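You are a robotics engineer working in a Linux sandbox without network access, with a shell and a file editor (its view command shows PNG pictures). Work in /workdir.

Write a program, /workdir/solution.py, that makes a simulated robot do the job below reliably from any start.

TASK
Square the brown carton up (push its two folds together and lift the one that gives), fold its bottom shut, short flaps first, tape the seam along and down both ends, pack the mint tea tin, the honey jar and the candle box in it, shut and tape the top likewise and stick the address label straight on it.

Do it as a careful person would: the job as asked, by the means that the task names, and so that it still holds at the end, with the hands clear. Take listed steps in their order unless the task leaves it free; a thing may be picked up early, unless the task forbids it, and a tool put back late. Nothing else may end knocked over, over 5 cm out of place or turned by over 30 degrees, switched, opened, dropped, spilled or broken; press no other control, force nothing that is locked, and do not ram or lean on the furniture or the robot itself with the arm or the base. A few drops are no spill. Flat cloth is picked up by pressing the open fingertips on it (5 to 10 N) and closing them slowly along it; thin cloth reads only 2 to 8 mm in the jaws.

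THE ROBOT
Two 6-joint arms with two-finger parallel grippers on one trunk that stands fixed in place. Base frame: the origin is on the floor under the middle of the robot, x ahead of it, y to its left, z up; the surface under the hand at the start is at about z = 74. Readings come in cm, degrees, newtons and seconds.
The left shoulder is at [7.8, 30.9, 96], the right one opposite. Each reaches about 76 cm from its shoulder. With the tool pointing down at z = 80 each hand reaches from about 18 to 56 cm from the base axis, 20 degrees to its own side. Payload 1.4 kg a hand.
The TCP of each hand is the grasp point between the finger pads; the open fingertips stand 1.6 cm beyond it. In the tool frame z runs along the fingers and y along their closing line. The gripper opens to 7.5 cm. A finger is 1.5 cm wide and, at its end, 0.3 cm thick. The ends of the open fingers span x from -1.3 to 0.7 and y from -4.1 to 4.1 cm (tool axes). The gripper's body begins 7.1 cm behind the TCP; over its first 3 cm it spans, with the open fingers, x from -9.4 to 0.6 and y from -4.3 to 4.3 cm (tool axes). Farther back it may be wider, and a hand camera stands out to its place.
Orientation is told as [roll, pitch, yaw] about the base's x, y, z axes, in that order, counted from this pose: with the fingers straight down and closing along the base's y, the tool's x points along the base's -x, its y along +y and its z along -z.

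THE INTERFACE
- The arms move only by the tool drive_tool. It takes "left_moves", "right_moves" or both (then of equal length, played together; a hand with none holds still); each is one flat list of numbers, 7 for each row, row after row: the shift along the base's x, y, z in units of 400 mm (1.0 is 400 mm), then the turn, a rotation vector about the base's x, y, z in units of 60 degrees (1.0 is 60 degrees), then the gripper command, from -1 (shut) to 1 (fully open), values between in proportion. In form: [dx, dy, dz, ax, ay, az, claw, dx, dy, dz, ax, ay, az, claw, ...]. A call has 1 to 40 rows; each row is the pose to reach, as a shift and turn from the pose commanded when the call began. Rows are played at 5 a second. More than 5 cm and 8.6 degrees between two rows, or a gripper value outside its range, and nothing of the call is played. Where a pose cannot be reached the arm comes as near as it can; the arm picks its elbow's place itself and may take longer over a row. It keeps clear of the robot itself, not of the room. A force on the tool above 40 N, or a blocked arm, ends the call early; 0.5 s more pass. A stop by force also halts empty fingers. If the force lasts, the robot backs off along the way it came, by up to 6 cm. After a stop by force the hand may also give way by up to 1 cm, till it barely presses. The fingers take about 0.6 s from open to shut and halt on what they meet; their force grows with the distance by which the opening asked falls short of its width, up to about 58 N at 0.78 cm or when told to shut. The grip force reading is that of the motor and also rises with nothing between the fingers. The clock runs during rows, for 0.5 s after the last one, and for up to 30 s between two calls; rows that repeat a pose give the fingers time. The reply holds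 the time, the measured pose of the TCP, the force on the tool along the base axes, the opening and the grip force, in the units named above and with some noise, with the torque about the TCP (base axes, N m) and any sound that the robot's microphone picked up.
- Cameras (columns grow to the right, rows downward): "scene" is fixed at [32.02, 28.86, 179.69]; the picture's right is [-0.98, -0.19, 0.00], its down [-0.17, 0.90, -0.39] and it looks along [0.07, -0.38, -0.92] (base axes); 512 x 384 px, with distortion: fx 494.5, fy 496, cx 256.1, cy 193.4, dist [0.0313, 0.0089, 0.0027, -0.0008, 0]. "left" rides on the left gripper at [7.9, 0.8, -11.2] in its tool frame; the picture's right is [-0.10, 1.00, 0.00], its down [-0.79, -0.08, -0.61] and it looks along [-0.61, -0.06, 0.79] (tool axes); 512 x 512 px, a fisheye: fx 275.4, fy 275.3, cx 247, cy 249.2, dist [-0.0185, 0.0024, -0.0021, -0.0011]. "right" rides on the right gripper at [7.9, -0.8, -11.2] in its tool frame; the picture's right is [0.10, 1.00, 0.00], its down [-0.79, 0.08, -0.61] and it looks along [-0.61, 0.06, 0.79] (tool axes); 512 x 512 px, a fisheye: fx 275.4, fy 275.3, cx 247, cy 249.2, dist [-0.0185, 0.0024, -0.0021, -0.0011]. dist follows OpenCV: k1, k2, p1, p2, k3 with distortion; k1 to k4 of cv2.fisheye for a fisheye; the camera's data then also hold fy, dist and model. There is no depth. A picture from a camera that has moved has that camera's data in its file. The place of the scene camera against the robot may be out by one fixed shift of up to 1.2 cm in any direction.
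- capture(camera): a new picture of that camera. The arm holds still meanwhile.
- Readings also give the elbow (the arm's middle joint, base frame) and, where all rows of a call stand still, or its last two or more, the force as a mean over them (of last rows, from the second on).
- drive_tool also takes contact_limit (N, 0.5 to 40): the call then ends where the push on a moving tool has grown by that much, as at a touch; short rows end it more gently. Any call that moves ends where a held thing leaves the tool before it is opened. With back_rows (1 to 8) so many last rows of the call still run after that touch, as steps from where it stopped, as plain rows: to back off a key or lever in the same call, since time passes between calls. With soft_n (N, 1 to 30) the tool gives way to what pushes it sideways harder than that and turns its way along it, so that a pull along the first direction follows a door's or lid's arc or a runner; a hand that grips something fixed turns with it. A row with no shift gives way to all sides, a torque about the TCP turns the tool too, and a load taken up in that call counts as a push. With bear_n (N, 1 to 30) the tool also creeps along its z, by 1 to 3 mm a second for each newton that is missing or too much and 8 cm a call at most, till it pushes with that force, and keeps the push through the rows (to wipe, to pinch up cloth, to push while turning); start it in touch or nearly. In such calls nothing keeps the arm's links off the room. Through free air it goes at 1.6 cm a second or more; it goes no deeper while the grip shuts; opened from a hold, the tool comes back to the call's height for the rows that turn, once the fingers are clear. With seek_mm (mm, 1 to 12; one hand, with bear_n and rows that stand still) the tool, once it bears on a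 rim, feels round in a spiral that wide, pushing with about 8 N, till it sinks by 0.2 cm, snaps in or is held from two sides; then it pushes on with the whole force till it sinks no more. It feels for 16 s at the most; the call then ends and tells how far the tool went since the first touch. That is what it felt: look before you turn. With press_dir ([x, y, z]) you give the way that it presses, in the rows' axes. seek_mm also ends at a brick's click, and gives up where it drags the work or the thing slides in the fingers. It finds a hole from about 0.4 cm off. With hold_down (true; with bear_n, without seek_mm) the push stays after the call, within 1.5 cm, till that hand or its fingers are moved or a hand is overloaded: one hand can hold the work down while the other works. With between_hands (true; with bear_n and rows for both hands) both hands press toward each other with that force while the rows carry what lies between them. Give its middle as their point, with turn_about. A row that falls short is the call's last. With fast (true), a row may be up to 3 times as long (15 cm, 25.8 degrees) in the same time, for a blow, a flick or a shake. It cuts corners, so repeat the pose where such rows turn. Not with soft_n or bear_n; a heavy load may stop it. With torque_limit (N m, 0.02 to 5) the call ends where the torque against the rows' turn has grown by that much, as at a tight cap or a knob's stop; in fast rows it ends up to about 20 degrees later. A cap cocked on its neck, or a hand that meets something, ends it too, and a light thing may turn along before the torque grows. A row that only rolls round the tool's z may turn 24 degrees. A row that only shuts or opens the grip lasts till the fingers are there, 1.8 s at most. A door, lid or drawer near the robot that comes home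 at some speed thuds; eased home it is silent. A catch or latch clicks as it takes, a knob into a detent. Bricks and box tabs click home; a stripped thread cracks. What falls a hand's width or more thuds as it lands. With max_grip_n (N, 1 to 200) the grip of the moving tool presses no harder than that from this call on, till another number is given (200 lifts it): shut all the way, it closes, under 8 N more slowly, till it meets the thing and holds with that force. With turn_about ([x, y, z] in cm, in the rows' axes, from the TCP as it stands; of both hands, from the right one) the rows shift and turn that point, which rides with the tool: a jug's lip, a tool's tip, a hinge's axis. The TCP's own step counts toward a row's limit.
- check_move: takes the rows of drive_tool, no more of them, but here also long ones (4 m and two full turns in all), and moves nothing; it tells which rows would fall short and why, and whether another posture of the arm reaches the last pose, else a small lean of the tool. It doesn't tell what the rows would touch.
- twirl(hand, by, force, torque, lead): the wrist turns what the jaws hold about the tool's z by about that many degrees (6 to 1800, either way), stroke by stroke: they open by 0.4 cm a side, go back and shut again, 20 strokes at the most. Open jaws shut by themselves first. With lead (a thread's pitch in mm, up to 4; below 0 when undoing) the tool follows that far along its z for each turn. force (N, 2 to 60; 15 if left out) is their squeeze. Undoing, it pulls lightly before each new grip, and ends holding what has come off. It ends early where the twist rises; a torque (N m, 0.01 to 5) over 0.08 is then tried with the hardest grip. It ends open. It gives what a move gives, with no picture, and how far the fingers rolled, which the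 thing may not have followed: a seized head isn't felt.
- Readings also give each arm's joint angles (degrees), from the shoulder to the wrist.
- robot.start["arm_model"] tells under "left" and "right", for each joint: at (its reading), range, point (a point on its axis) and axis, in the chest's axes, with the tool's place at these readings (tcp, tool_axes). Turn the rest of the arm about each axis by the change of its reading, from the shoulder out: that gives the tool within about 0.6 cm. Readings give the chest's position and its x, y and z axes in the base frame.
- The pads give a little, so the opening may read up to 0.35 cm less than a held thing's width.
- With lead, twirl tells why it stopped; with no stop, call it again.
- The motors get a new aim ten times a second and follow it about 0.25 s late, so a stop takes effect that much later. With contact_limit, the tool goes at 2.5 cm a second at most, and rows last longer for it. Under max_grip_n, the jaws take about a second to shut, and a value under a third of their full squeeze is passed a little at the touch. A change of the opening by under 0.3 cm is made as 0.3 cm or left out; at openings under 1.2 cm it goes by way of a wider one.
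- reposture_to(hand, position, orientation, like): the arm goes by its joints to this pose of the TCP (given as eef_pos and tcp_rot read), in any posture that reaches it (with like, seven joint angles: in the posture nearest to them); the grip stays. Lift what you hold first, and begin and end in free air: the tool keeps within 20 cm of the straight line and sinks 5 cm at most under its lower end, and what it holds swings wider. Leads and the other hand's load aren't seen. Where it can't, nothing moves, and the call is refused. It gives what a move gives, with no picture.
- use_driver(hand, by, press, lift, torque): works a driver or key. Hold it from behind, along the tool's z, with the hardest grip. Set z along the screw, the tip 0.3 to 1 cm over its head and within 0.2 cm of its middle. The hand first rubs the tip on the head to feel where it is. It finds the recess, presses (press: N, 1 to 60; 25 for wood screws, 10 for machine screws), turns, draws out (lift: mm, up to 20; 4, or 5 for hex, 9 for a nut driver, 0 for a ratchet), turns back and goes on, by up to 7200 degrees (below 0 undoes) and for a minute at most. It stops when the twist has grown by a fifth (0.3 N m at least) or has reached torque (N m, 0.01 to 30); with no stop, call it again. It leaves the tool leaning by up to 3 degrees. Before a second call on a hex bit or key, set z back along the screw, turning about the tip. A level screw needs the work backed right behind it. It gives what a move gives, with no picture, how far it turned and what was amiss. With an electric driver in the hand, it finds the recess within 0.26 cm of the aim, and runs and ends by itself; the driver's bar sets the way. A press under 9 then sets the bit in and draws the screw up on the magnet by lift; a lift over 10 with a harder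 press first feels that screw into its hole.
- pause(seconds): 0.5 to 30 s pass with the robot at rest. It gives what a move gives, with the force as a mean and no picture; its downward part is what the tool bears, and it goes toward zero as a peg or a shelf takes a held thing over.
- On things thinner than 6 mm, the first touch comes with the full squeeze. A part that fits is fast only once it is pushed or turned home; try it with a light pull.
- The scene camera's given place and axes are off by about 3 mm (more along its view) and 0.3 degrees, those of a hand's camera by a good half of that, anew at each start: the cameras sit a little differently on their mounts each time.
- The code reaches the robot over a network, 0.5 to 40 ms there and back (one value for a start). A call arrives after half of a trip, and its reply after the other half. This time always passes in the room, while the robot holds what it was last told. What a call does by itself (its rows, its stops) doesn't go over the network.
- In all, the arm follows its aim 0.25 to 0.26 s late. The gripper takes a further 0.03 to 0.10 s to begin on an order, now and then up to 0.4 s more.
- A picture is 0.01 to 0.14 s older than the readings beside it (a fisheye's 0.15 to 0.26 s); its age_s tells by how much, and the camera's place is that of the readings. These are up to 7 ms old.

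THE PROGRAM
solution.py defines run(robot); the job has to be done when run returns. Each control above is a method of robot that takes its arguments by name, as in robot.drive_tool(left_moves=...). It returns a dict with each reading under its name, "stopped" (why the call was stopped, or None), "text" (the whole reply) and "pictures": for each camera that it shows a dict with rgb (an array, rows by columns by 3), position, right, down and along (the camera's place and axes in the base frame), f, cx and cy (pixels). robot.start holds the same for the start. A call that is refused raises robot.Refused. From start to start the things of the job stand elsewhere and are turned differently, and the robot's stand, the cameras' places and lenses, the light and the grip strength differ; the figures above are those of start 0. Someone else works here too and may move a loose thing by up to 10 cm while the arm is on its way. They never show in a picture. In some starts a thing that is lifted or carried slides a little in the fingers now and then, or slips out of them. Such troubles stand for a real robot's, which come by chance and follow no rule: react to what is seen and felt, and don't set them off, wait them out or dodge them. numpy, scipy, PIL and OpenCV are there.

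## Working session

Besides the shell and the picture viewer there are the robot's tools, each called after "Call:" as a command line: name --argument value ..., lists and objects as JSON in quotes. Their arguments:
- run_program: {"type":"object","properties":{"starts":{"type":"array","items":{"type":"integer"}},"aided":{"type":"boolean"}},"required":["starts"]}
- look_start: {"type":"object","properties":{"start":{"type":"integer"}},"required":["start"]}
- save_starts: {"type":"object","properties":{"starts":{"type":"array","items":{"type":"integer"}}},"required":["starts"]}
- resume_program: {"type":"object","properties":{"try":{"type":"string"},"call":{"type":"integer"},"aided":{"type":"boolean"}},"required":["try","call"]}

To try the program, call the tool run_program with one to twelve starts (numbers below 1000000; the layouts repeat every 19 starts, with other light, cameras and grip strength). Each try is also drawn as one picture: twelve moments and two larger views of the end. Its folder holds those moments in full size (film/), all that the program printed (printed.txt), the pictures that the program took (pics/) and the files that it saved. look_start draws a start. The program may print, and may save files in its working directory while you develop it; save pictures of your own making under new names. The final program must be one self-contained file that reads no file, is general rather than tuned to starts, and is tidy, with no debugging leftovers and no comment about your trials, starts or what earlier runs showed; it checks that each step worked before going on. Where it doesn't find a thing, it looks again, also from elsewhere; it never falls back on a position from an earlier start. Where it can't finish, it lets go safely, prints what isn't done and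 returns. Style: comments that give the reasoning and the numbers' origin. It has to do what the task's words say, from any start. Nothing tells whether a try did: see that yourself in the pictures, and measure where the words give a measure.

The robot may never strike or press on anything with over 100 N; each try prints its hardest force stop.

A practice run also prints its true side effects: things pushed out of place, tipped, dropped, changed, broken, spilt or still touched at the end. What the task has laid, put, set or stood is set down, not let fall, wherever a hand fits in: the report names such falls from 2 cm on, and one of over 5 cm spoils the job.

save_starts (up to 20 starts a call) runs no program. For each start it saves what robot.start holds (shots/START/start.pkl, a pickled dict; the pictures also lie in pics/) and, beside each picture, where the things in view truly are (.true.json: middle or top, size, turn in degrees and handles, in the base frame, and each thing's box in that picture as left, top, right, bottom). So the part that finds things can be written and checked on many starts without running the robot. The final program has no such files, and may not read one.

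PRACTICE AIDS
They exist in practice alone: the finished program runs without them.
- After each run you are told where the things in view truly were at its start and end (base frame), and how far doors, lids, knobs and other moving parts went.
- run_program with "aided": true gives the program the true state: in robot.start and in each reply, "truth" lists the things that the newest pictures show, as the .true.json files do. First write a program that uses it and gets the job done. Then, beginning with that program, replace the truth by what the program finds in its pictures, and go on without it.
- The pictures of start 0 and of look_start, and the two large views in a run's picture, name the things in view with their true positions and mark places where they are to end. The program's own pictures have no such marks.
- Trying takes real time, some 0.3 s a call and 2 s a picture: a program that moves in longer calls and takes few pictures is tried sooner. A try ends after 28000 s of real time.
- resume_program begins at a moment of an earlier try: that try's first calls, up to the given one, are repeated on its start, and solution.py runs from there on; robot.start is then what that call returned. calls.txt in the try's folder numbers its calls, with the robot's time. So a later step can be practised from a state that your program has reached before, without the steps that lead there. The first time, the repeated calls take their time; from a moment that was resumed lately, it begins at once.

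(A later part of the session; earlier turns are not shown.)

```bash
cd /workdir; cat p/f_see.py p/g_bench.py p/h_gun.py
```

```text
# ---------------------------------------------------------------- seeing

def hidden(eye, points, boxes):
    """Whether a box stands between the eye and each point. The boxes count as a little smaller than they are."""
    start = points + unit(eye - points) * 0.3
    blocked = np.zeros(points.shape[:-1], bool)
    for centre, R, half in boxes:
        a, way = (start - centre) @ R, (eye - start) @ R + 1e-9
        reach = np.sign(way) * np.maximum(half - 0.3, 0.02)
        blocked |= np.maximum(((-reach - a) / way).max(-1), 0) < np.minimum(((reach - a) / way).min(-1), 1)
    return blocked


class View:
    """A picture prepared for fitting models to it."""

    def __init__(self, camera, rig):
        self.camera = camera
        self.free = self.free_of_robot(rig)
        rgb = camera.rgb.astype(np.float32)
        # The table, which fills most of the picture, gives the camera's brightness and colour cast.
        light = np.log(cv2.GaussianBlur(rgb, (0, 0), 1) + 12) @ np.float32([[1 / 3, 1, 0], [1 / 3, -1, 1], [1 / 3, 0, -1]])
        table = camera.project(grid(range(28, 58, 2), range(-60, 30, 2), [TABLE]))[None]
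        table = self.read(light, table)[self.read(self.free, table) > 0.9]
        self.tint = light - np.float32(np.median(table[table[:, 1] > 0.15] if len(table) > 30 else light[self.free > 0], 0))
        # Edges as vectors of twice their angle, so that opposite gradients add up and grain cancels out.
        smooth = np.sqrt(cv2.GaussianBlur(rgb, (0, 0), 0.8))
        gx, gy = cv2.Sobel(smooth, -1, 1, 0), cv2.Sobel(smooth, -1, 0, 1)
        energy = (gx * gx + gy * gy).sum(-1)
        scale = self.free / (energy + cv2.GaussianBlur(energy, (0, 0), 2) + 4 * np.median(energy[self.free > 0]))
        self.edges = np.dstack([(gy * gy - gx * gx).sum(-1) * scale, -2 * (gx * gy).sum(-1) * scale])
        self.blurred = {}

    def free_of_robot(self, rig):
        camera = self.camera
        mask = camera.mask.copy()
        boxes = BODY[1:] if camera.name == 'scene' else []
        for arm in rig.arms:
            q, gap = camera.postures[arm.name]
            if arm.name == camera.name:
                # Each finger moves about 22 pixels for each cm that it opens.
                for half, side in ((GRIPPER_OUTLINE[:8], 1), (GRIPPER_OUTLINE[8:], -1)):
                    cv2.fillConvexPoly(mask, cv2.convexHull(np.int32([*half, *(half + (side * 11 * gap, 0))])), 0) if gap > 1 else None
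            else:
                boxes = boxes + link_boxes(arm.side, arm.true(q), gap, arm.shift)
        for centre, R, half in boxes:
            corners = centre + grid(*[(-1, 0, 1)] * 3) * (half + 0.5) @ R.T
            ahead = unit(corners - camera.p) @ camera.R[:, 2] > 0.2
            if ahead.sum() > 2:
                cv2.fillConvexPoly(mask, cv2.convexHull(np.int32(camera.project(corners[ahead]))), 0)
        return np.float32(cv2.erode(mask, np.ones((5, 5)), borderValue=0) > 0)

    @staticmethod
    def read(picture, pixels):
        return cv2.remap(picture, pixels.astype(np.float32), None, cv2.INTER_LINEAR)

    def sees(self, points, boxes):
        return self.read(self.free, self.camera.project(points)[None])[0] * ~hidden(self.camera.p, points, boxes)

    def edge_match(self, points, directions, blur):
        """About 1 where the picture has an edge at the point and along the direction, about 0 in grain."""
        if blur not in self.blurred:
            self.blurred[blur] = cv2.GaussianBlur(self.edges, (0, 0), blur) * (1.3 + 0.5 * blur)
        pixels = self.camera.project(points)
        way = unit(self.camera.project(points + directions * 0.1) - pixels + 1e-6)
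        found = self.read(self.blurred[blur], pixels)
        return found[..., 0] * (way[..., 0] ** 2 - way[..., 1] ** 2) + found[..., 1] * 2 * way[..., 0] * way[..., 1]

    def tint_match(self, points, tints):
        pixels = self.camera.project(points)
        off = (self.read(self.tint, pixels) - tints) / TINT_SPREAD
        free = self.read(self.free, pixels)
        return np.exp(-dot(off, off) / 2) * free, free


def colour_score(views, thing):
    if not thing.spots:
        return 0
    points = thing.placed(np.vstack(list(thing.spots.values())))
    tints = np.vstack([[TINTS[name]] * len(own) for name, own in thing.spots.items()])
    match, seen = sum(np.array(view.tint_match(points, tints)) for view in views)
    return (match / (seen + 1)).mean(-1)


def edge_score(views, model, boxes, blur, samples):
    """A function that tells for an array of models how well the edges are found that are in sight as this one stands.

    A score of 0.5 means that most of them are.
    """
    seen = np.array([view.sees(model.edges()[0], boxes + model.boxes()) > 0.9 for view in views])
    pick = np.random.default_rng(0).permutation(np.flatnonzero(seen.any(0)))[:samples]
    seen = seen[:, pick]

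    def score(models):
        points, directions = np.broadcast_arrays(*models.edges(pick))
        found = [view.edge_match(points[:, own], directions[:, own], blur).sum(1) for view, own in zip(views, seen) if own.any()]
        return sum(found, np.zeros(len(points))) / max(seen.sum(), 12)

    return score


def vary(model, reach, score, tries):
    """The model with the fields named in reach changed, by no more than that, so that its score is highest."""
    now, span = vec(*[getattr(model, name) for name in reach]), vec(*reach.values())
    best, least = search(lambda x: -score(replace(model, **dict(zip(reach, x.T)))), now - span, now + span, tries, 3)
    return replace(model, **dict(zip(reach, best))), -least


def locate(views, model, far, turn, others=(), **more):
    """Finds a thing within far cm and turn degrees of where the model has it; more: other fields to fit, and by how much.

    Returns the fitted model and its score.
    """
    boxes, guesses = boxes_of(others), [model]
    radius = norm((model.edges()[0] - model.at())[:, :2]).max()
    if far > 2:
        steps, turns = np.arange(-far, far, 1.3), np.linspace(-turn, turn, 1 + 2 * round(turn * radius / 90))
        places = grid(model.x + steps, model.y + steps, model.yaw + turns)
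        by_edges, scores = edge_score(views, model, boxes, 5, 50), []
        for part in np.array_split(places, 1 + len(places) // 3000):
            models = replace(model, x=part[:, 0], y=part[:, 1], yaw=part[:, 2])
            # A thing does not stand in another one: the tin's lid is as golden as the jar's.
            scores.append((colour_score(views, models) if model.spots else by_edges(models)) - (box_distance(models.at(0, 0, 4), boxes) < 1))
        scores, guesses = np.concatenate(scores), []
        # Creases and print look much like edges, so the best few places all get a closer look.
        for _ in range(2 if model.spots else 5):
            x, y, yaw = places[scores.argmax()]
            guesses.append(replace(model, x=x, y=y, yaw=yaw))
            scores[norm(places[:, :2] - (x, y)) < 3] = -9
    reach, fits = dict(x=2, y=2, yaw=min(turn, 200 / radius), **more), []
    for guess in guesses:
        points = guess.edges()[0]
        near = sorted(views, key=lambda view: -view.sees(points, boxes).mean() / norm(view.camera.p - guess.at()))[:6]
        by_edges = edge_score(near, guess, boxes, 3.5, 70)
        guess = vary(guess, reach, lambda models: by_edges(models) + colour_score(near, models) / 2, 700)[0]
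        guess, score = vary(guess, {name: span * 0.3 for name, span in reach.items()}, edge_score(near, guess, boxes, 2, 120), 150)
        fits.append((score + colour_score(near, replace(guess, x=vec(guess.x))), guess, near))
    _, model, near = max(fits, key=lambda fit: fit[0])
    return vary(model, {name: span * 0.12 for name, span in reach.items()}, edge_score(near, model, boxes, 1, 400), 100)


def flap_angle(views, carton, name, low, high):
    """The angle in this range at which the pictures show the flap's edges best, and its score."""
    panel = 4 + (SHORT + LONG).index(name)
    angles = np.arange(low, high + 1, 1.5)
    points, directions = replace(carton, **{name: angles}).edges(CARTON_MARKS[:, 0] == panel)
    boxes = [solid for i, solid in enumerate(carton.boxes()) if i != panel]
    found = seen = 0
    for view in views:
        weights = view.sees(points.reshape(-1, 3), boxes).reshape(len(angles), -1)
        found, seen = found + (view.edge_match(points, directions, 1.5) * weights).sum(1), seen + weights.sum(1)
    score = found / np.maximum(seen, 0.5 * len(views) * points.shape[1])
    return angles[score.argmax()], score.max()
# ---------------------------------------------------------------- the bench: what is known about the table

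class Bench:
    """The robot with what it has seen of the table."""

    def __init__(self, rig):
        self.rig, self.left, self.right = rig, rig.left, rig.right
        self.things = {}         # by name, all that stands on the table
        self.views = []          # the latest look
        self.bare = None         # for each square cm, the distance to the table's edge or to something unknown

    @property
    def carton(self):
        return self.things['carton']

    def note(self, thing):
        self.things[thing.name] = thing
        return thing

    def others(self, *names):
        return [thing for name, thing in self.things.items() if name not in names]

    def space(self, *without):
        return Space(BODY + [TABLE_TOP] + boxes_of(self.others(*without)))

    def bare_at(self, points):
        x, y = np.clip(np.round(points[..., :2] - (10, -90)).astype(int), 0, (69, 139)).T
        return self.bare[x, y].T

    def view(self, arm, target, space, way=None, distance=36.0):
        """A hand camera's picture of the target, if possible from this direction."""
        rig = self.rig
        space = space.beside(rig.other(arm))
        blockers = link_boxes(-arm.side, rig.other(arm).q, 0) + BODY

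        def poses(x):
            sight = rz(x[:, 0]) @ ry(90 + x[:, 1])
            # The fingers cover the picture's lower half; what lies 12 degrees off the tool's axis is in the clear.
            R = sight @ rz(x[:, 2]) @ ry(12)
            eye = target - sight[..., 2] * x[:, 3:]
            return eye - R @ (EYE * (1, arm.side, 1)), R, eye

        def cost(x):
            p, R, eye = poses(x)
            q = arm.solve(p, R)[0]
            wish = ((x[:, 3] - distance) / 6) ** 2 + (norm(q - arm.aim) / 120) ** 2
            wish += 12 * (1 - unit(eye - target) @ (Z if way is None else unit(way)))
            line = target + np.linspace(0.2, 1, 6)[:, None, None] * (eye - target)
            return posture_cost(arm, p, R, arm.grip, space, wish + 5 * (box_distance(line, blockers).min(0) < 4), room=4, keep=120)

        x, least = search(cost, (-180, 25, -180, 0.7 * distance), (180, 90, 180, 1.4 * distance), 2500, 3)
        if least > 200:
            raise Trouble(f'the {arm.name} camera cannot be brought to bear')
        p, R, _ = poses(x[None])
        travel(rig, arm, (p[0], R[0]), space, hold=3)
        return rig.capture(arm.name)

    def look(self, model, *arms, aim=False, least=0.35, **more):
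        """Finds a thing that should be where the model has it, but may have been moved by a hand's breadth.

        The first pictures are taken from where the arms stand, unless aim is set. more: other fields to fit.
        """
        for way in (Z + 0.5 * Y, Z - 0.5 * X, Z + 0.5 * X):
            space = self.space(model.name).plus(model.boxes())
            cameras = [self.view(arm, model.at(), space, way * (1, arm.side, 1)) if aim else self.rig.capture(arm.name) for arm in arms]
            self.views = [View(camera, self.rig) for camera in cameras + [self.rig.capture('scene')]]
            (found, score), (moved, better) = [locate(self.views, model, far, turn, self.others(model.name), **more)
                                               for far, turn in ((0, 8), (12, 30))]
            if better > score + 0.05:
                found, score = moved, better
            report(self, model, found, score)  # DEV
            if score > least:
                return self.note(found)
            aim = True
        raise Trouble(f'the {model.name} is not to be seen')

    def approach(self, name, poses, gap, **more):
        """Brings the hands to poses(thing), {arm: pose}, and sees from there where the thing is now."""
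        for _ in range(4):
            thing = self.things[name]
            planned = poses(thing)
            for arm, pose in planned.items():
                travel(self.rig, arm, pose, self.space(), gap, hold=3)
            seen = self.look(thing, *planned, **more)
            there = all(norm(arm.goal[0] - pose[0]) < 0.1 for arm, pose in planned.items())
            if there and norm(seen.at() - thing.at()) < 1.5 and abs(seen.yaw - thing.yaw) < 9:
                return seen
        raise Trouble(f'the {name} does not stay where it is')

    def best_place(self, thing, wish, give, room, extra=lambda places: 0):
        """The thing at the place (x, y, yaw) that comes nearest to the wish and leaves it room.

        give: by how much each may miss the wish at a cost of 1. room: balls, in the thing's frame and with their height
        above the table, that have to be free; those on the table also have to lie on its bare top.
        """
        boxes = BODY + boxes_of(self.others(thing.name))

        def cost(places):
            points = point_of(*places.T[:2], TABLE)[:, None] + room[:, :3] @ rz(-places[:, 2])
            lack = np.maximum(room[:, 3] - box_distance(points, boxes), 0).max(1)
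            off = np.maximum(1 - self.bare_at(points[:, room[:, 2] == 0]) / 2, 0).mean(1)
            return norm((places - wish) / give) ** 2 + 9 * lack ** 2 + 40 * off + extra(places)

        (x, y, yaw), least = search(cost, vec(*wish) - 4 * vec(*give), vec(*wish) + 4 * vec(*give), 1500, 4)
        print('  place', thing.name, fmt((x, y, yaw)), 'cost %.1f' % least)  # DEV
        return replace(thing, x=x, y=y, yaw=yaw)

    def survey_pictures(self):
        """Pictures from above of each arm's side of the table."""
        cameras = []
        for arm, targets in ((self.left, ((36, 16), (42, -8))), (self.right, ((40, -26), (38, -54)))):
            cameras += [self.view(arm, vec(*target, TABLE + 3), UNSEEN, distance=42) for target in targets]
            park(self.rig, arm, UNSEEN)
        return cameras

    def find_all(self, cameras):
        """Finds everything, in the parts of the table that the arms can work in. The last four cameras look from above."""
        rig, views = self.rig, [View(camera, self.rig) for camera in cameras]

        def find(model, where, far, turn, least=0.3, **more):
            guess = replace(model, **dict(zip(('x', 'y', 'yaw'), where)))
            region = guess.at() + grid([-1, 0, 1], [-1, 0, 1], [0]) * far * 0.7
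            # Each part of the region is searched in the views that show it best.
            quality = np.array([view.sees(region, []) * unit(view.camera.p - region)[:, 2] / norm(view.camera.p - region) for view in views])
            found = locate([views[i] for i in np.unique(np.argsort(-quality, 0)[:2])], guess, far, turn, self.others(model.name), **more)[0]
            found, score = locate(views, found, 0, min(turn, 10), self.others(model.name), **more)
            if score < least:
                raise Trouble(f'the {model.name} is not to be seen')
            return self.note(found)

        # Matching pictures with one another leaves the height of the whole open by a centimetre or two; the label settles it.
        label = find(LABEL, (50, 14, 0), 24, 50, z=2)
        drop = Z * (label.z - TABLE)
        rig.scene_shift, rig.left.shift, rig.right.shift = rig.scene_shift - drop, rig.left.shift - drop, rig.right.shift - drop
        for camera in cameras:
            camera.place(rig)
        self.note(replace(label, z=TABLE))
        find(LEAFLET, (60, -17, 0), 20, 20)
        find(GUN, (40, -54, 0), 22, 50)
        find(Carton(0, 0, 0, 3.5, lying=True), (38, -24, -95), 20, 40, least=0.2)
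        candles, tin = find(CANDLES, (36, 16, 0), 26, 90), find(TIN, (36, 16, 0), 26, 45)
        middle, row = (candles.at() + tin.at()) / 2, candles.at() - tin.at()
        jar = find(JAR, (*middle[:2], 0), 12, 0, least=0.25)
        # The tray's rim hardly shows against the table, but the goods stand in a row along its middle.
        find(TRAY, (jar.x, jar.y, math.degrees(math.atan2(row[1], row[0]))), 0, 5, least=0)
        self.map_table(views)

    def map_table(self, views):
        """Bare table is what looks like wood from some side, or lies under a known thing."""
        cells = grid(range(10, 80), range(-90, 50), [TABLE]).reshape(70, 140, 3)
        wood = np.sort([view.tint_match(cells, 0)[0] for view in views], 0)[-2] > 0.55
        known = box_distance(cells + Z, boxes_of(self.others('carton'))) < 2.5
        bare = cv2.morphologyEx(np.uint8((wood | known) & (cells[..., 0] > 16)), cv2.MORPH_CLOSE, np.ones((3, 3)))
        self.bare = cv2.distanceTransform(np.pad(bare, 1), cv2.DIST_L2, 3)[1:-1, 1:-1]
# ---------------------------------------------------------------- handling the tape gun

# In the gun's frame: where its handle is gripped, its roller, and its centre of mass (from the torque that it causes).
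HANDLE, ROLLER, GUN_MASS, GUN_WEIGHT = vec(-5.5, -1.7, 2.5), vec(14, -4.9, 2.9), vec(3, 0.3, 2.6), 4.2
HANDLE_WIDTH = 2.17
GUN_BALLS = np.vstack([balls(ring(3.65, 1.05, 2.9, 2.8, 8)[:, 0], 2.7), balls(grid([-14, -11, -8], [-1.65], [2.9]), 1.6),
                       balls(grid([10], [-2], [1.6, 4.2]), 1.5), balls(grid([14], [-4.9], [1.4, 4.4]), 1.2)])
# Only with the hand's camera toward the roller does the wrist have the range for a whole seam. As the gun lies at first,
# the wrist cannot turn that far, so it is first laid aside at another angle with the plain grip.
PLAIN_GRIP, WORK_GRIP = ry(-18) @ DOWN, ry(-18) @ rz(180) @ DOWN


def gun_in_hand(grip):
    return np.c_[(GUN_BALLS[:, :3] - HANDLE) @ grip, GUN_BALLS[:, 3]]


def take_gun(bench, grip):
    rig, arm = bench.rig, bench.right
    for _ in range(3):
        gun = bench.approach(GUN.name, lambda gun: {arm: (gun.at(*HANDLE) + 8 * Z, gun.R @ grip)}, gap=6)
        rig.move(arm, (gun.at(*HANDLE) + 3 * Z, gun.R @ grip), step=2)
        rig.settle(arm)
        rig.shift(arm, -3 * Z, hold=1)
        rig.jaws(arm, 0, max_grip_n=200)
        if abs(arm.gap - HANDLE_WIDTH) < 0.3:
            arm.held, arm.load = gun_in_hand(grip), (GUN_WEIGHT, (GUN_MASS - HANDLE) @ grip)
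            rig.shift(arm, 5 * Z, step=1.5)
            return bench.things.pop(GUN.name)
        rig.jaws(arm, 6)
        rig.shift(arm, 8 * Z, step=2)
    raise Trouble('the tape gun cannot be gripped')


def put_gun(bench, place, grip):
    rig, arm = bench.rig, bench.right
    travel(rig, arm, (place.at(*HANDLE) + 4 * Z, place.R @ grip), bench.space())
    rig.settle(arm)
    rig.shift(arm, -4 * Z, step=0.8, hold=1)
    arm.let_go()
    rig.jaws(arm, 6)
    rig.shift(arm, 8 * Z, step=2, hold=2)
    return bench.look(place, arm)


def lay_gun_aside(bench, flat):
    """Lays the gun out of the way of the flat carton's next place, and so that it can be taken up for work."""
    arm, gun = bench.right, bench.things[GUN.name]
    room = np.vstack([GUN_BALLS + (0, 0, 0, 2), GUN_BALLS * (1, 1, 0, 0)])

    def awkward(places):
        guns = replace(gun, x=places[:, 0], y=places[:, 1], yaw=places[:, 2])
        margins = [arm.solve(guns.at(*HANDLE) + up * Z, guns.R @ grip)[1] for grip in (PLAIN_GRIP, WORK_GRIP) for up in (0, 8)]
        near = box_distance(guns.placed(GUN_BALLS[:, :3]), flat.boxes()[:4]) - GUN_BALLS[:, 3]
        return 3 * strain(np.min(margins, 0)) + 2 * np.maximum(8 - near.min(1), 0) ** 2

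    place = bench.best_place(gun, (gun.x, min(gun.y, -58), gun.yaw + 15), (5, 5, 20), room, awkward)
    take_gun(bench, PLAIN_GRIP)
    put_gun(bench, place, PLAIN_GRIP)
```

```bash
cd /workdir; cat p/i_square.py p/j_flaps.py p/k_tape.py
```

```text
# ---------------------------------------------------------------- squaring the carton up

def flat_place(bench):
    """Where the flat carton leaves room for a leaning hand at each fold, and far enough out to be taken by a flap."""
    flat = bench.carton
    outline = rectangle(0, 0, 0, LENGTH + WIDTH, HEIGHT + 2 * FLAP, 4)[:, 0]
    hands = grid([-26.5, -23, 21], [-6, -2, 2, 6], [5])
    wish = (np.clip(flat.x, 39, 43), np.clip(flat.y, -26, -20), np.clip(flat.yaw, -90, -78))
    gun = bench.things.pop(GUN.name)
    place = bench.best_place(flat, wish, (2, 4, 6), np.vstack([balls(outline, 1.5), balls(hands, 3.5)]))
    bench.note(gun)
    return place


def fold_points(carton, skew, roll):
    """Fingertip points: under the lower left crease, and beside the upper right one.

    skew is the right wall's angle to the table, and roll that of the lower wall, which turns about the crease between them.
    """
    R = rz(carton.yaw)
    crease = vec(carton.x, carton.y, TABLE) + R @ X * (LENGTH - WIDTH * cos(carton.skew)) / 2
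    return (crease + R @ ry(roll) @ vec(-LENGTH - 0.25, 0, 0.1),
            crease + R @ vec(0.45 + WIDTH * cos(skew), 0, max(0.25, WIDTH * sin(skew) - 1.7)))


def square_up(bench, place, roll):
    """Slides the carton to this place between the fingers, pushes it open and bends its creases on by roll degrees.

    Card springs back by a third, so the creases have to be held at about 140 degrees to stay square. Pushing the upper
    wall that far would tip the carton over; instead the right wall is held and the left end lifted over toward it.
    """
    rig, left, right = bench.rig, bench.left, bench.right
    carton = bench.carton
    held = max(72, carton.skew)
    # The stages, at keys 0 to 5: as it lies, at its new place, open, half rolled over, rolled over, back on the table.
    skews, rolls = (carton.skew, carton.skew, held, held, held, 92), (0, 0, 0, roll / 2, roll, 0)

    def state(key):
        share, now = min(key, 1), bench.carton
        moved = replace(now, **{name: getattr(now, name) * (1 - share) + getattr(place, name) * share for name in ('x', 'y', 'yaw')})
        return moved, np.interp(key, range(6), skews), np.interp(key, range(6), rolls)

    def rotations(across):
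        """The fingers' flat side toward the fold, with a lean from across(key)."""
        def choose(key):
            along, out, flip = grid(range(-45, 46, 5), across(key), (0, 180)).T
            return rz(state(key)[0].yaw) @ rx(along) @ ry(out) @ rz(90 + flip) @ DOWN
        return choose

    # The left finger has to lean out by more than its own wedge, or it pins the fold to the table.
    choices = {left: rotations(lambda key: -vec(*{0: (4, 10, 16, 22, 28), 3: (28, 35, 42), 4: (28, 35, 42, 49), 5: (41,)}.get(key, (28,)))),
               right: rotations(lambda key: (12,) if key else (4, 12))}
    paths = {right: lambda key: fold_points(*state(key))[1], left: lambda key: fold_points(*state(key))[0]}
    things = Space(BODY + boxes_of(bench.others('carton')), [TABLE_TOP])
    poses = {}

    def pose(arm, key, out=0.0, up=0.0, squeeze=0.0):
        p, R = poses[arm](key)
        inward = rz(state(key)[0].yaw) @ X * arm.side
        return p - inward * out + Z * up, R, inward * squeeze - Z * (arm is left and state(key)[2] == 0) * squeeze / 8

    def hover(_):
        poses.update(plan_tips(rig, paths, range(6), lambda arm, key: things, choices, stiff=6))
        return {arm: pose(arm, 0, out=1, up=6)[:2] for arm in paths}

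    def go(keys, squeezes=0, **options):
        rig.follow({arm: [pose(arm, key, squeeze=push) for key, push in np.broadcast(keys, squeezes)] for arm in paths}, **options)

    def key_of(skew):
        return np.interp(skew, skews[1:3], (1, 2))

    bench.approach('carton', hover, gap=0, least=0.25)
    rig.follow({arm: [pose(arm, 0, out=1, up=1.5), pose(arm, 0, out=1, up=0.3), pose(arm, 0, up=0.1)] for arm in paths})
    if carton.skew < 15:
        go(0, (2, 4, 6))
        go(np.linspace(0, 1, 9), 6, step=0.7)
        # The folds give at about 25 N. The right finger then takes its fold up with it by friction.
        go(1, (8, 11, 14, 17))
        for up, push in zip(np.linspace(0.3, 1.8, 6), (20, 23, 26, 28, 29, 29)):
            rig.follow({left: [pose(left, 1, squeeze=push)], right: [pose(right, 1, up=up, squeeze=push)]})
    else:
        go(np.linspace(0, 1, 5), 2)
    for angles in np.array_split(np.linspace(max(16, carton.skew), held, 16), 4):
        go(key_of(angles), np.interp(angles, (16, 22, 30, 45, 60, 72), (25, 17, 11, 6, 3.5, 2)))
    go(np.linspace(2, 4, 25), 1.5, step=1.5, hold=50)
    go(np.linspace(4, 5, 25), 0.5, step=1.5, hold=2)
    rig.move(right, pose(right, 5, out=4, up=1))
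    rig.move(left, pose(left, 5, out=1.5, up=0.5), pose(left, 5, out=1.5, up=9), step=1.5)
    middle = fold_points(*state(5))[0] + rz(place.yaw) @ X * (LENGTH / 2 + 0.25)
    return bench.look(replace(place, x=middle[0], y=middle[1], skew=90), left, right, aim=True, skew=25)


# ---------------------------------------------------------------- turning it over

def stand_up(bench, place):
    """Takes the lying carton by its upper long flap and stands it at this place with that end up."""
    rig, plans = bench.rig, {}
    shares = np.linspace(0, 1, 4)

    def pinch(lying, x, share):
        """x: offset along the flap, the hand's turn in the flap's plane, the flap's bend at first, a half turn, grip depth."""
        turn = 90 * share
        centre = lying.at() * (1 - share) + place.at() * share
        centre[2] = TABLE + (lying.at()[2] - TABLE) * cos(turn) + (place.at()[2] - TABLE) * sin(turn)
        R = rz(lying.yaw * (1 - share) + place.yaw * share) @ rx(90 - turn)
        flap = R @ rx(-x[..., 2] * (1 - share))
        return (centre + R @ vec(0, WIDTH / 2, HEIGHT / 2) + apply(flap, point_of(x[..., 0], 0, FLAP - x[..., 4])),
                flap @ ry(x[..., 1]) @ rz(180 * (x[..., 3] > 0)) @ DOWN)

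    def hover(lying):
        for arm in rig.arms:
            space = bench.space('carton').beside(rig.other(arm))

            def cost(x):
                total = (x[:, 0] / 3) ** 2 + (x[:, 1] / 20) ** 2 + (x[:, 2] / 12) ** 2 + 2 * (3.5 - x[:, 4]) + (arm is rig.left)
                for share, up, back, work in ((0, 0, 0, lying), (0, 0, 3, lying), (1 / 3, 4, 0, None), (2 / 3, 4, 0, None),
                                              (1, 4, 0, None), (1, 0, 0, place), (1, 0, 2.5, place)):
                    p, R = backed(pinch(lying, x, share), back and back + x[:, 4:])
                    total = posture_cost(arm, p + up * Z, R, 4, space.plus(work=work.boxes() if work else ()), total, 1.5, keep=100)
                return total

            plans[arm] = search(cost, (-5, -40, 8, -1, 2), (5, 40, 35, 1, 3.5), 500, 3)
            cost(plans[arm][0][None]); print('  pinch', arm.name, plans[arm][0], '%.0f' % plans[arm][1])  # DEV
        arm = min(plans, key=lambda arm: plans[arm][1])
        if plans[arm][1] > 100:
            raise Trouble('the carton lies where no hand can take it')
        return {arm: backed(pinch(lying, plans[arm][0], 0), 3 + plans[arm][0][4])}

    for arm in rig.arms:
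        park(rig, arm, bench.space())
    lying = bench.approach('carton', hover, gap=4.5)
    arm = min(plans, key=lambda arm: plans[arm][1])
    x = plans[arm][0]
    rig.move(arm, backed(pinch(lying, x, 0), 2.5 + x[4]), pinch(lying, x, 0))
    rig.jaws(arm, 0, max_grip_n=25)
    if arm.gap < 0.15:
        raise Trouble("the fingers missed the carton's flap")
    carry = [pinch(lying, x, share) for share in np.linspace(0, 1, 10)]
    rig.move(arm, *[(p + Z * min(4, 2 + i), R) for i, (p, R) in enumerate(carry)], step=1.5)
    rig.settle(arm)
    rig.move(arm, carry[-1], step=0.6, hold=2)
    rig.jaws(arm, 3)
    rig.move(arm, backed(carry[-1], 2.5 + x[4]), step=1.5)
    return bench.look(replace(place, skew=lying.skew), *rig.arms, aim=True, skew=6)


def tip_over(bench):
    """Tips the carton off its open flaps and onto its far wall, by pressing on its taped bottom near that edge.

    Card slides on the table at a fifth of a right angle, so the flaps slip back and it lies down almost in place.
    """
    rig, carton = bench.rig, bench.carton
    pivot = carton.at(0, WIDTH / 2 + 0.2, -HEIGHT / 2 - FLAP)

    def point(angle):
        return pivot + carton.R @ rx(-angle) @ vec(0, -1.3, HEIGHT + FLAP + 0.1)

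    def space_at(arm, angle):
        turn = carton.R @ rx(-min(angle, 30)) @ carton.R.T
        return bench.space('carton').plus(work=[(pivot + turn @ (c - pivot), turn @ R, half) for c, R, half in carton.boxes()])

    # The fingers' flat side faces the way it falls, and guides it down.
    sideways = carton.R @ np.array([ry(lean) @ rx(back) @ rz(turn) @ DOWN for lean, back, turn in grid(range(-50, 51, 10), (-10, 0), (0, 180))])
    arm = rig.right
    park(rig, rig.left, bench.space())
    pose = plan_tips(rig, {arm: point}, (0, 20, 40), space_at, {arm: lambda angle: sideways}, stiff=20)[arm]
    travel(rig, arm, raised(pose(0), 3), bench.space(), gap=0)
    rig.settle(arm)
    rig.move(arm, pose(0), *[(*pose(angle), unit(pivot - point(angle)) * (5 - angle / 12)) for angle in range(41)], hold=10)
    rig.move(arm, (pose(40)[0] + carton.R @ vec(0, 1.5, 7), pose(40)[1]), step=1.5)
    x, y, _ = carton.at(0, 9, 0)
    return bench.look(Carton(x, y, carton.yaw, under=90, lying=True), *rig.arms, aim=True, skew=6)
# ---------------------------------------------------------------- the flaps

def rest_angle(held):
    """Where a flap comes to rest after it has been held at this angle for some seconds, as measured."""
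    return 0.62 * held - 3.5 * np.sign(held)


def push_flaps(bench, jobs, push, radius=6.0, avoid=None):
    """Pushes flaps round their hinges with the fingertips. jobs: {arm: (flap, angle, offset along its hinge)}.

    avoid: {arm: more boxes to keep clear of at the end}. The fingers stay there; returns their ways back.
    """
    rig, carton = bench.rig, bench.carton
    way = {arm: np.sign(to - getattr(carton, name)) for arm, (name, to, _) in jobs.items()}

    def angle(arm, share):
        name, to, _ = jobs[arm]
        return np.interp(share, (0, 1), (getattr(carton, name) - 18 * way[arm], to))

    def moved(arm, share):
        return max(0, (angle(arm, share) - getattr(carton, jobs[arm][0])) * way[arm])

    def state(share):
        return replace(carton, **{name: getattr(carton, name) + moved(arm, share) * way[arm] for arm, (name, _, _) in jobs.items()})

    def point(arm, share):
        name, _, offset = jobs[arm]
        hinge, out, fold = carton.flap(name, angle(arm, share))
        return hinge + out * radius - fold * 0.4 * way[arm] + unit(carton.wall(name)[1]) * offset

    def force(arm, share):
        return carton.flap(jobs[arm][0], angle(arm, share))[2] * way[arm] * push * min(1, moved(arm, share) / 15)

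    def space_at(arm, share):
        return bench.space('carton').plus(work=state(share).boxes() + (avoid or {}).get(arm, []) * (share == 1))

    span = max(abs(angle(arm, 1) - angle(arm, 0)) for arm in jobs)
    keys = np.linspace(0, 1, 2 + int(span / 40)).tolist()
    poses = plan_tips(rig, {arm: lambda share, arm=arm: point(arm, share) for arm in jobs}, keys, space_at)
    for arm in jobs:
        travel(rig, arm, backed(poses[arm](0), 2.5), bench.space(), gap=0)
        rig.settle(arm)
    shares = np.linspace(0, 1, int(span / 5))
    rig.follow({arm: [(*poses[arm](share), force(arm, share)) for share in shares] for arm in jobs}, steer=list(jobs))
    bench.note(state(1))
    ways_back = {}
    for arm, (name, to, _) in jobs.items():
        free = np.interp(rest_angle(to) * way[arm] - 15, (angle(arm, 0) * way[arm], to * way[arm]), (0, 1))
        ways_back[arm] = [poses[arm](share) for share in np.linspace(1, free, 8)] + [backed(poses[arm](free), 3)]
    return ways_back


def let_flaps_go(bench, ways_back, names):
    """Waits until the creases have set, and takes the fingers back as the flaps spring after them."""
    bench.rig.robot.pause(seconds=8)
    for arm in ways_back:
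        arm.trim = np.zeros(6)
    bench.rig.follow(ways_back)
    bench.note(replace(bench.carton, **{name: rest_angle(getattr(bench.carton, name)) for name in names}))


def inspect(bench, names, *arms):
    """Looks at the carton and measures the angles of these flaps."""
    carton = bench.look(bench.carton, *arms, aim=True, least=0.25, skew=3)
    angles = {name: flap_angle(bench.views, carton, name, -75, 125) for name in names}
    print('  FLAPS', *[f'{k} {a:.0f} ({s:.2f})' for k, (a, s) in angles.items()], '| true', flaps_text())  # DEV
    return bench.note(replace(carton, **{name: angle for name, (angle, score) in angles.items() if score > 0.25}))


def bend_pair(bench, names, angle, push):
    """Both hands push opposite flaps at once, so that the light carton stays where it is."""
    arms = (bench.left, bench.right) if names == SHORT else (bench.right, bench.left)
    let_flaps_go(bench, push_flaps(bench, {arm: (name, angle, 0) for arm, name in zip(arms, names)}, push), names)


def fold_bottom(bench):
    """The short flaps are bent far into the carton, so that they stay level and the long ones can pass over them."""
    bend_pair(bench, SHORT, 156, 3.5)
    inspect(bench, SHORT + LONG, *bench.rig.arms)
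    bend_pair(bench, LONG, 89, 5)
    inspect(bench, LONG, *bench.rig.arms)


def spread_flaps(bench):
    """Bends the flaps outward, to make room for the hand."""
    bend_pair(bench, LONG, -60, 5)
    bend_pair(bench, SHORT, -60, 3)
    inspect(bench, SHORT + LONG, *bench.rig.arms)


def fold_top(bench):
    """The goods keep the left flap from being bent far enough to stay, so it is held until a long flap covers it."""
    rig, left, right = bench.rig, bench.left, bench.right
    covering = [replace(bench.carton, near=angle).boxes()[6] for angle in (50, 70, 90)]
    back = push_flaps(bench, {left: ('left', 100, 3), right: ('right', 156, 2)}, 3.5, avoid={left: covering})
    rig.move(left, (*left.goal, -6 * Z))
    let_flaps_go(bench, {right: back[right]}, ['right'])
    back = push_flaps(bench, {right: ('near', 88, 3)}, 4)
    left.trim = np.zeros(6)
    rig.move(left, backed(left.goal, 5))
    bench.note(replace(bench.carton, left=90))
    back.update(push_flaps(bench, {left: ('far', 88, -3)}, 4))
    let_flaps_go(bench, back, LONG)
    inspect(bench, LONG, *rig.arms)
# ---------------------------------------------------------------- taping

# The roller's way over the carton, in its frame: u, w, the handle's angle to the direction of travel along the seam,
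# and the force along u and w. The roller's radius is 1.2 cm. Tape pays out while the handle leads; leant far back
# over the tape, the gun cuts it about 2 cm behind the roller. So it has to be moving up when it first touches.
STROKE_START = vec((15, -2.8, 125, 0, 0), (12.9, -2.0, 125, 0, 0), (12.4, -1.0, 125, -3, 0), (12.4, 0.5, 124, -4.5, 0),
                   (12.4, 4.5, 120, -4.5, 0), (12.2, 6.6, 112, 0, 0), (10.8, 7.2, 105, 0, 0), (9.5, 6.3, 100, 0, -3), (8, 6.3, 100, -0.7, -5),
                   (2, 6.3, 100, -0.7, -5))
STROKE_SEAM = vec((-4, 6.3, 85, -0.7, -5), (-9, 6.3, 68, -0.7, -5), (-10.5, 6.5, 60, -0.7, 0), (-12.5, 7.2, 48, -0.7, 0), (-14.3, 6.8, 38, -0.7, 0),
                  (-14.3, 4, 38, 0, 0))
STROKE_END = vec((-12.4, 3.6, 38, 2, 0), (-12.4, 3, 38, 4, -0.7), (-12.4, -1.3, 38, 4, -0.7), (-12.4, -1.3, 44, 4, 0), (-12.4, -1.3, 56, 4, 0))
STROKE_AWAY = vec((-15.5, -0.5, 56, 0, 0), (-16.5, 9, 65, 0, 0))


def gun_pose(carton, u, w, lean):
    R = carton.R @ ry(lean) @ rx(90)
    return carton.at(u, 0, w) + R @ (HANDLE - ROLLER), R @ WORK_GRIP


def work_place(bench, carton, wish, room):
    """A place where the carton can be folded and taped: the stroke takes nearly all the range of the right wrist."""
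    arm, space = bench.right, bench.space('carton', GUN.name, *(good.name for good in GOODS if carton.under))
    held, arm.held = arm.held, gun_in_hand(WORK_GRIP)

    def awkward(places):
        cartons = replace(carton, x=places[:, 0], y=places[:, 1], yaw=places[:, 2])
        total = norm((places - wish) / give) ** 2
        for u, w, lean, _, _ in (STROKE_START[0], STROKE_START[4], STROKE_SEAM[4], STROKE_END[2], STROKE_END[4], STROKE_AWAY[0]):
            total = posture_cost(arm, *gun_pose(cartons, u, w, lean), HANDLE_WIDTH, space, total, room=2.5, keep=150)
        return total - norm((places - wish) / give) ** 2

    give = (3, 3, 10)
    place = bench.best_place(carton, wish, give, np.vstack([balls(rectangle(0, 0, 0, LENGTH, WIDTH, 4)[:, 0], 3), room]), awkward)
    arm.held = held
    return place


def tape_seam(bench):
    """Tapes up the right end, along the seam and down the left end, while the left hand holds flaps and carton."""
    rig, left, right = bench.rig, bench.left, bench.right
    park(rig, left, bench.space())
    rest = take_gun(bench, WORK_GRIP)
    carton = bench.look(bench.carton, left, aim=True)
    shut = replace(carton, near=90, far=90)
    top = HEIGHT / 2 + BOARD

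    def roll(points):
        rows = []
        for u, w, lean, along, up in points:
            p, R = gun_pose(carton, u, w, lean)
            force = carton.R @ vec(along, 0, up)
            rows.append((p, R, np.r_[force, np.cross(carton.at(u, 0, w) - p, force)]))
        rig.move(right, *rows)
        p, R = right.pose; print('  roller', fmt((p + R @ ((ROLLER - HANDLE) @ WORK_GRIP) - carton.at()) @ carton.R), 'want', points[-1], rig.heard)  # DEV

    def beside_gun(points):
        space = bench.space('carton').plus(work=shut.boxes())
        for u, w, lean, _, _ in points:
            space = space.beside(right, right.solve(*gun_pose(carton, u, w, lean))[0], HANDLE_WIDTH)
        return space

    def press(pose, push):
        rig.move(left, *[(*raised(pose, up), -Z * push * (1 - up / 7)) for up in np.linspace(4, 0, 9)], hold=2)

    # The open left hand presses both long flaps down, until enough tape lies on them.
    across = carton.R @ np.array([rz(turn) @ ry(-lean) @ rz(flip) @ DOWN for turn, lean, flip in grid((-10, 0, 10), range(0, 56, 5), (0, 180))])
    space = beside_gun(STROKE_START[[4, -1]])
    hold = plan_tips(rig, {left: lambda up: carton.at(-6, 0, top + up)}, (0, 6), lambda *_: space, {left: lambda _: across}, 6, 50)[left](0)
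    travel(rig, left, raised(hold, 6.5), bench.space(), gap=6)
    rig.settle(left)
    press(hold, 13)
    bench.note(shut)
    travel(rig, right, gun_pose(carton, *STROKE_START[0, :3]), bench.space())
    rig.settle(right)
    rig.heard = ''
    roll(STROKE_START)
    # Then it holds the carton down beside the seam, for the tape would drag it along.
    left.trim = np.zeros(6)
    rig.move(left, raised(hold, 3))
    space = beside_gun([STROKE_START[-1], *STROKE_SEAM[[0, 1, 4]], *STROKE_END[[2, 4]], STROKE_AWAY[-1]])
    brace = plan_tips(rig, {left: lambda _: carton.at(-2, 5.3, top)}, (0,), lambda *_: space)[left](0)
    travel(rig, left, raised(brace, 4), bench.space(), gap=0)
    rig.settle(left)
    press(brace, 14)
    roll(STROKE_SEAM)
    rig.heard = ''
    roll(STROKE_END)
    roll(STROKE_AWAY)
    left.trim = np.zeros(6)
    rig.move(left, raised(brace, 4))
    park(rig, left, bench.space())
    put_gun(bench, rest, WORK_GRIP)
```

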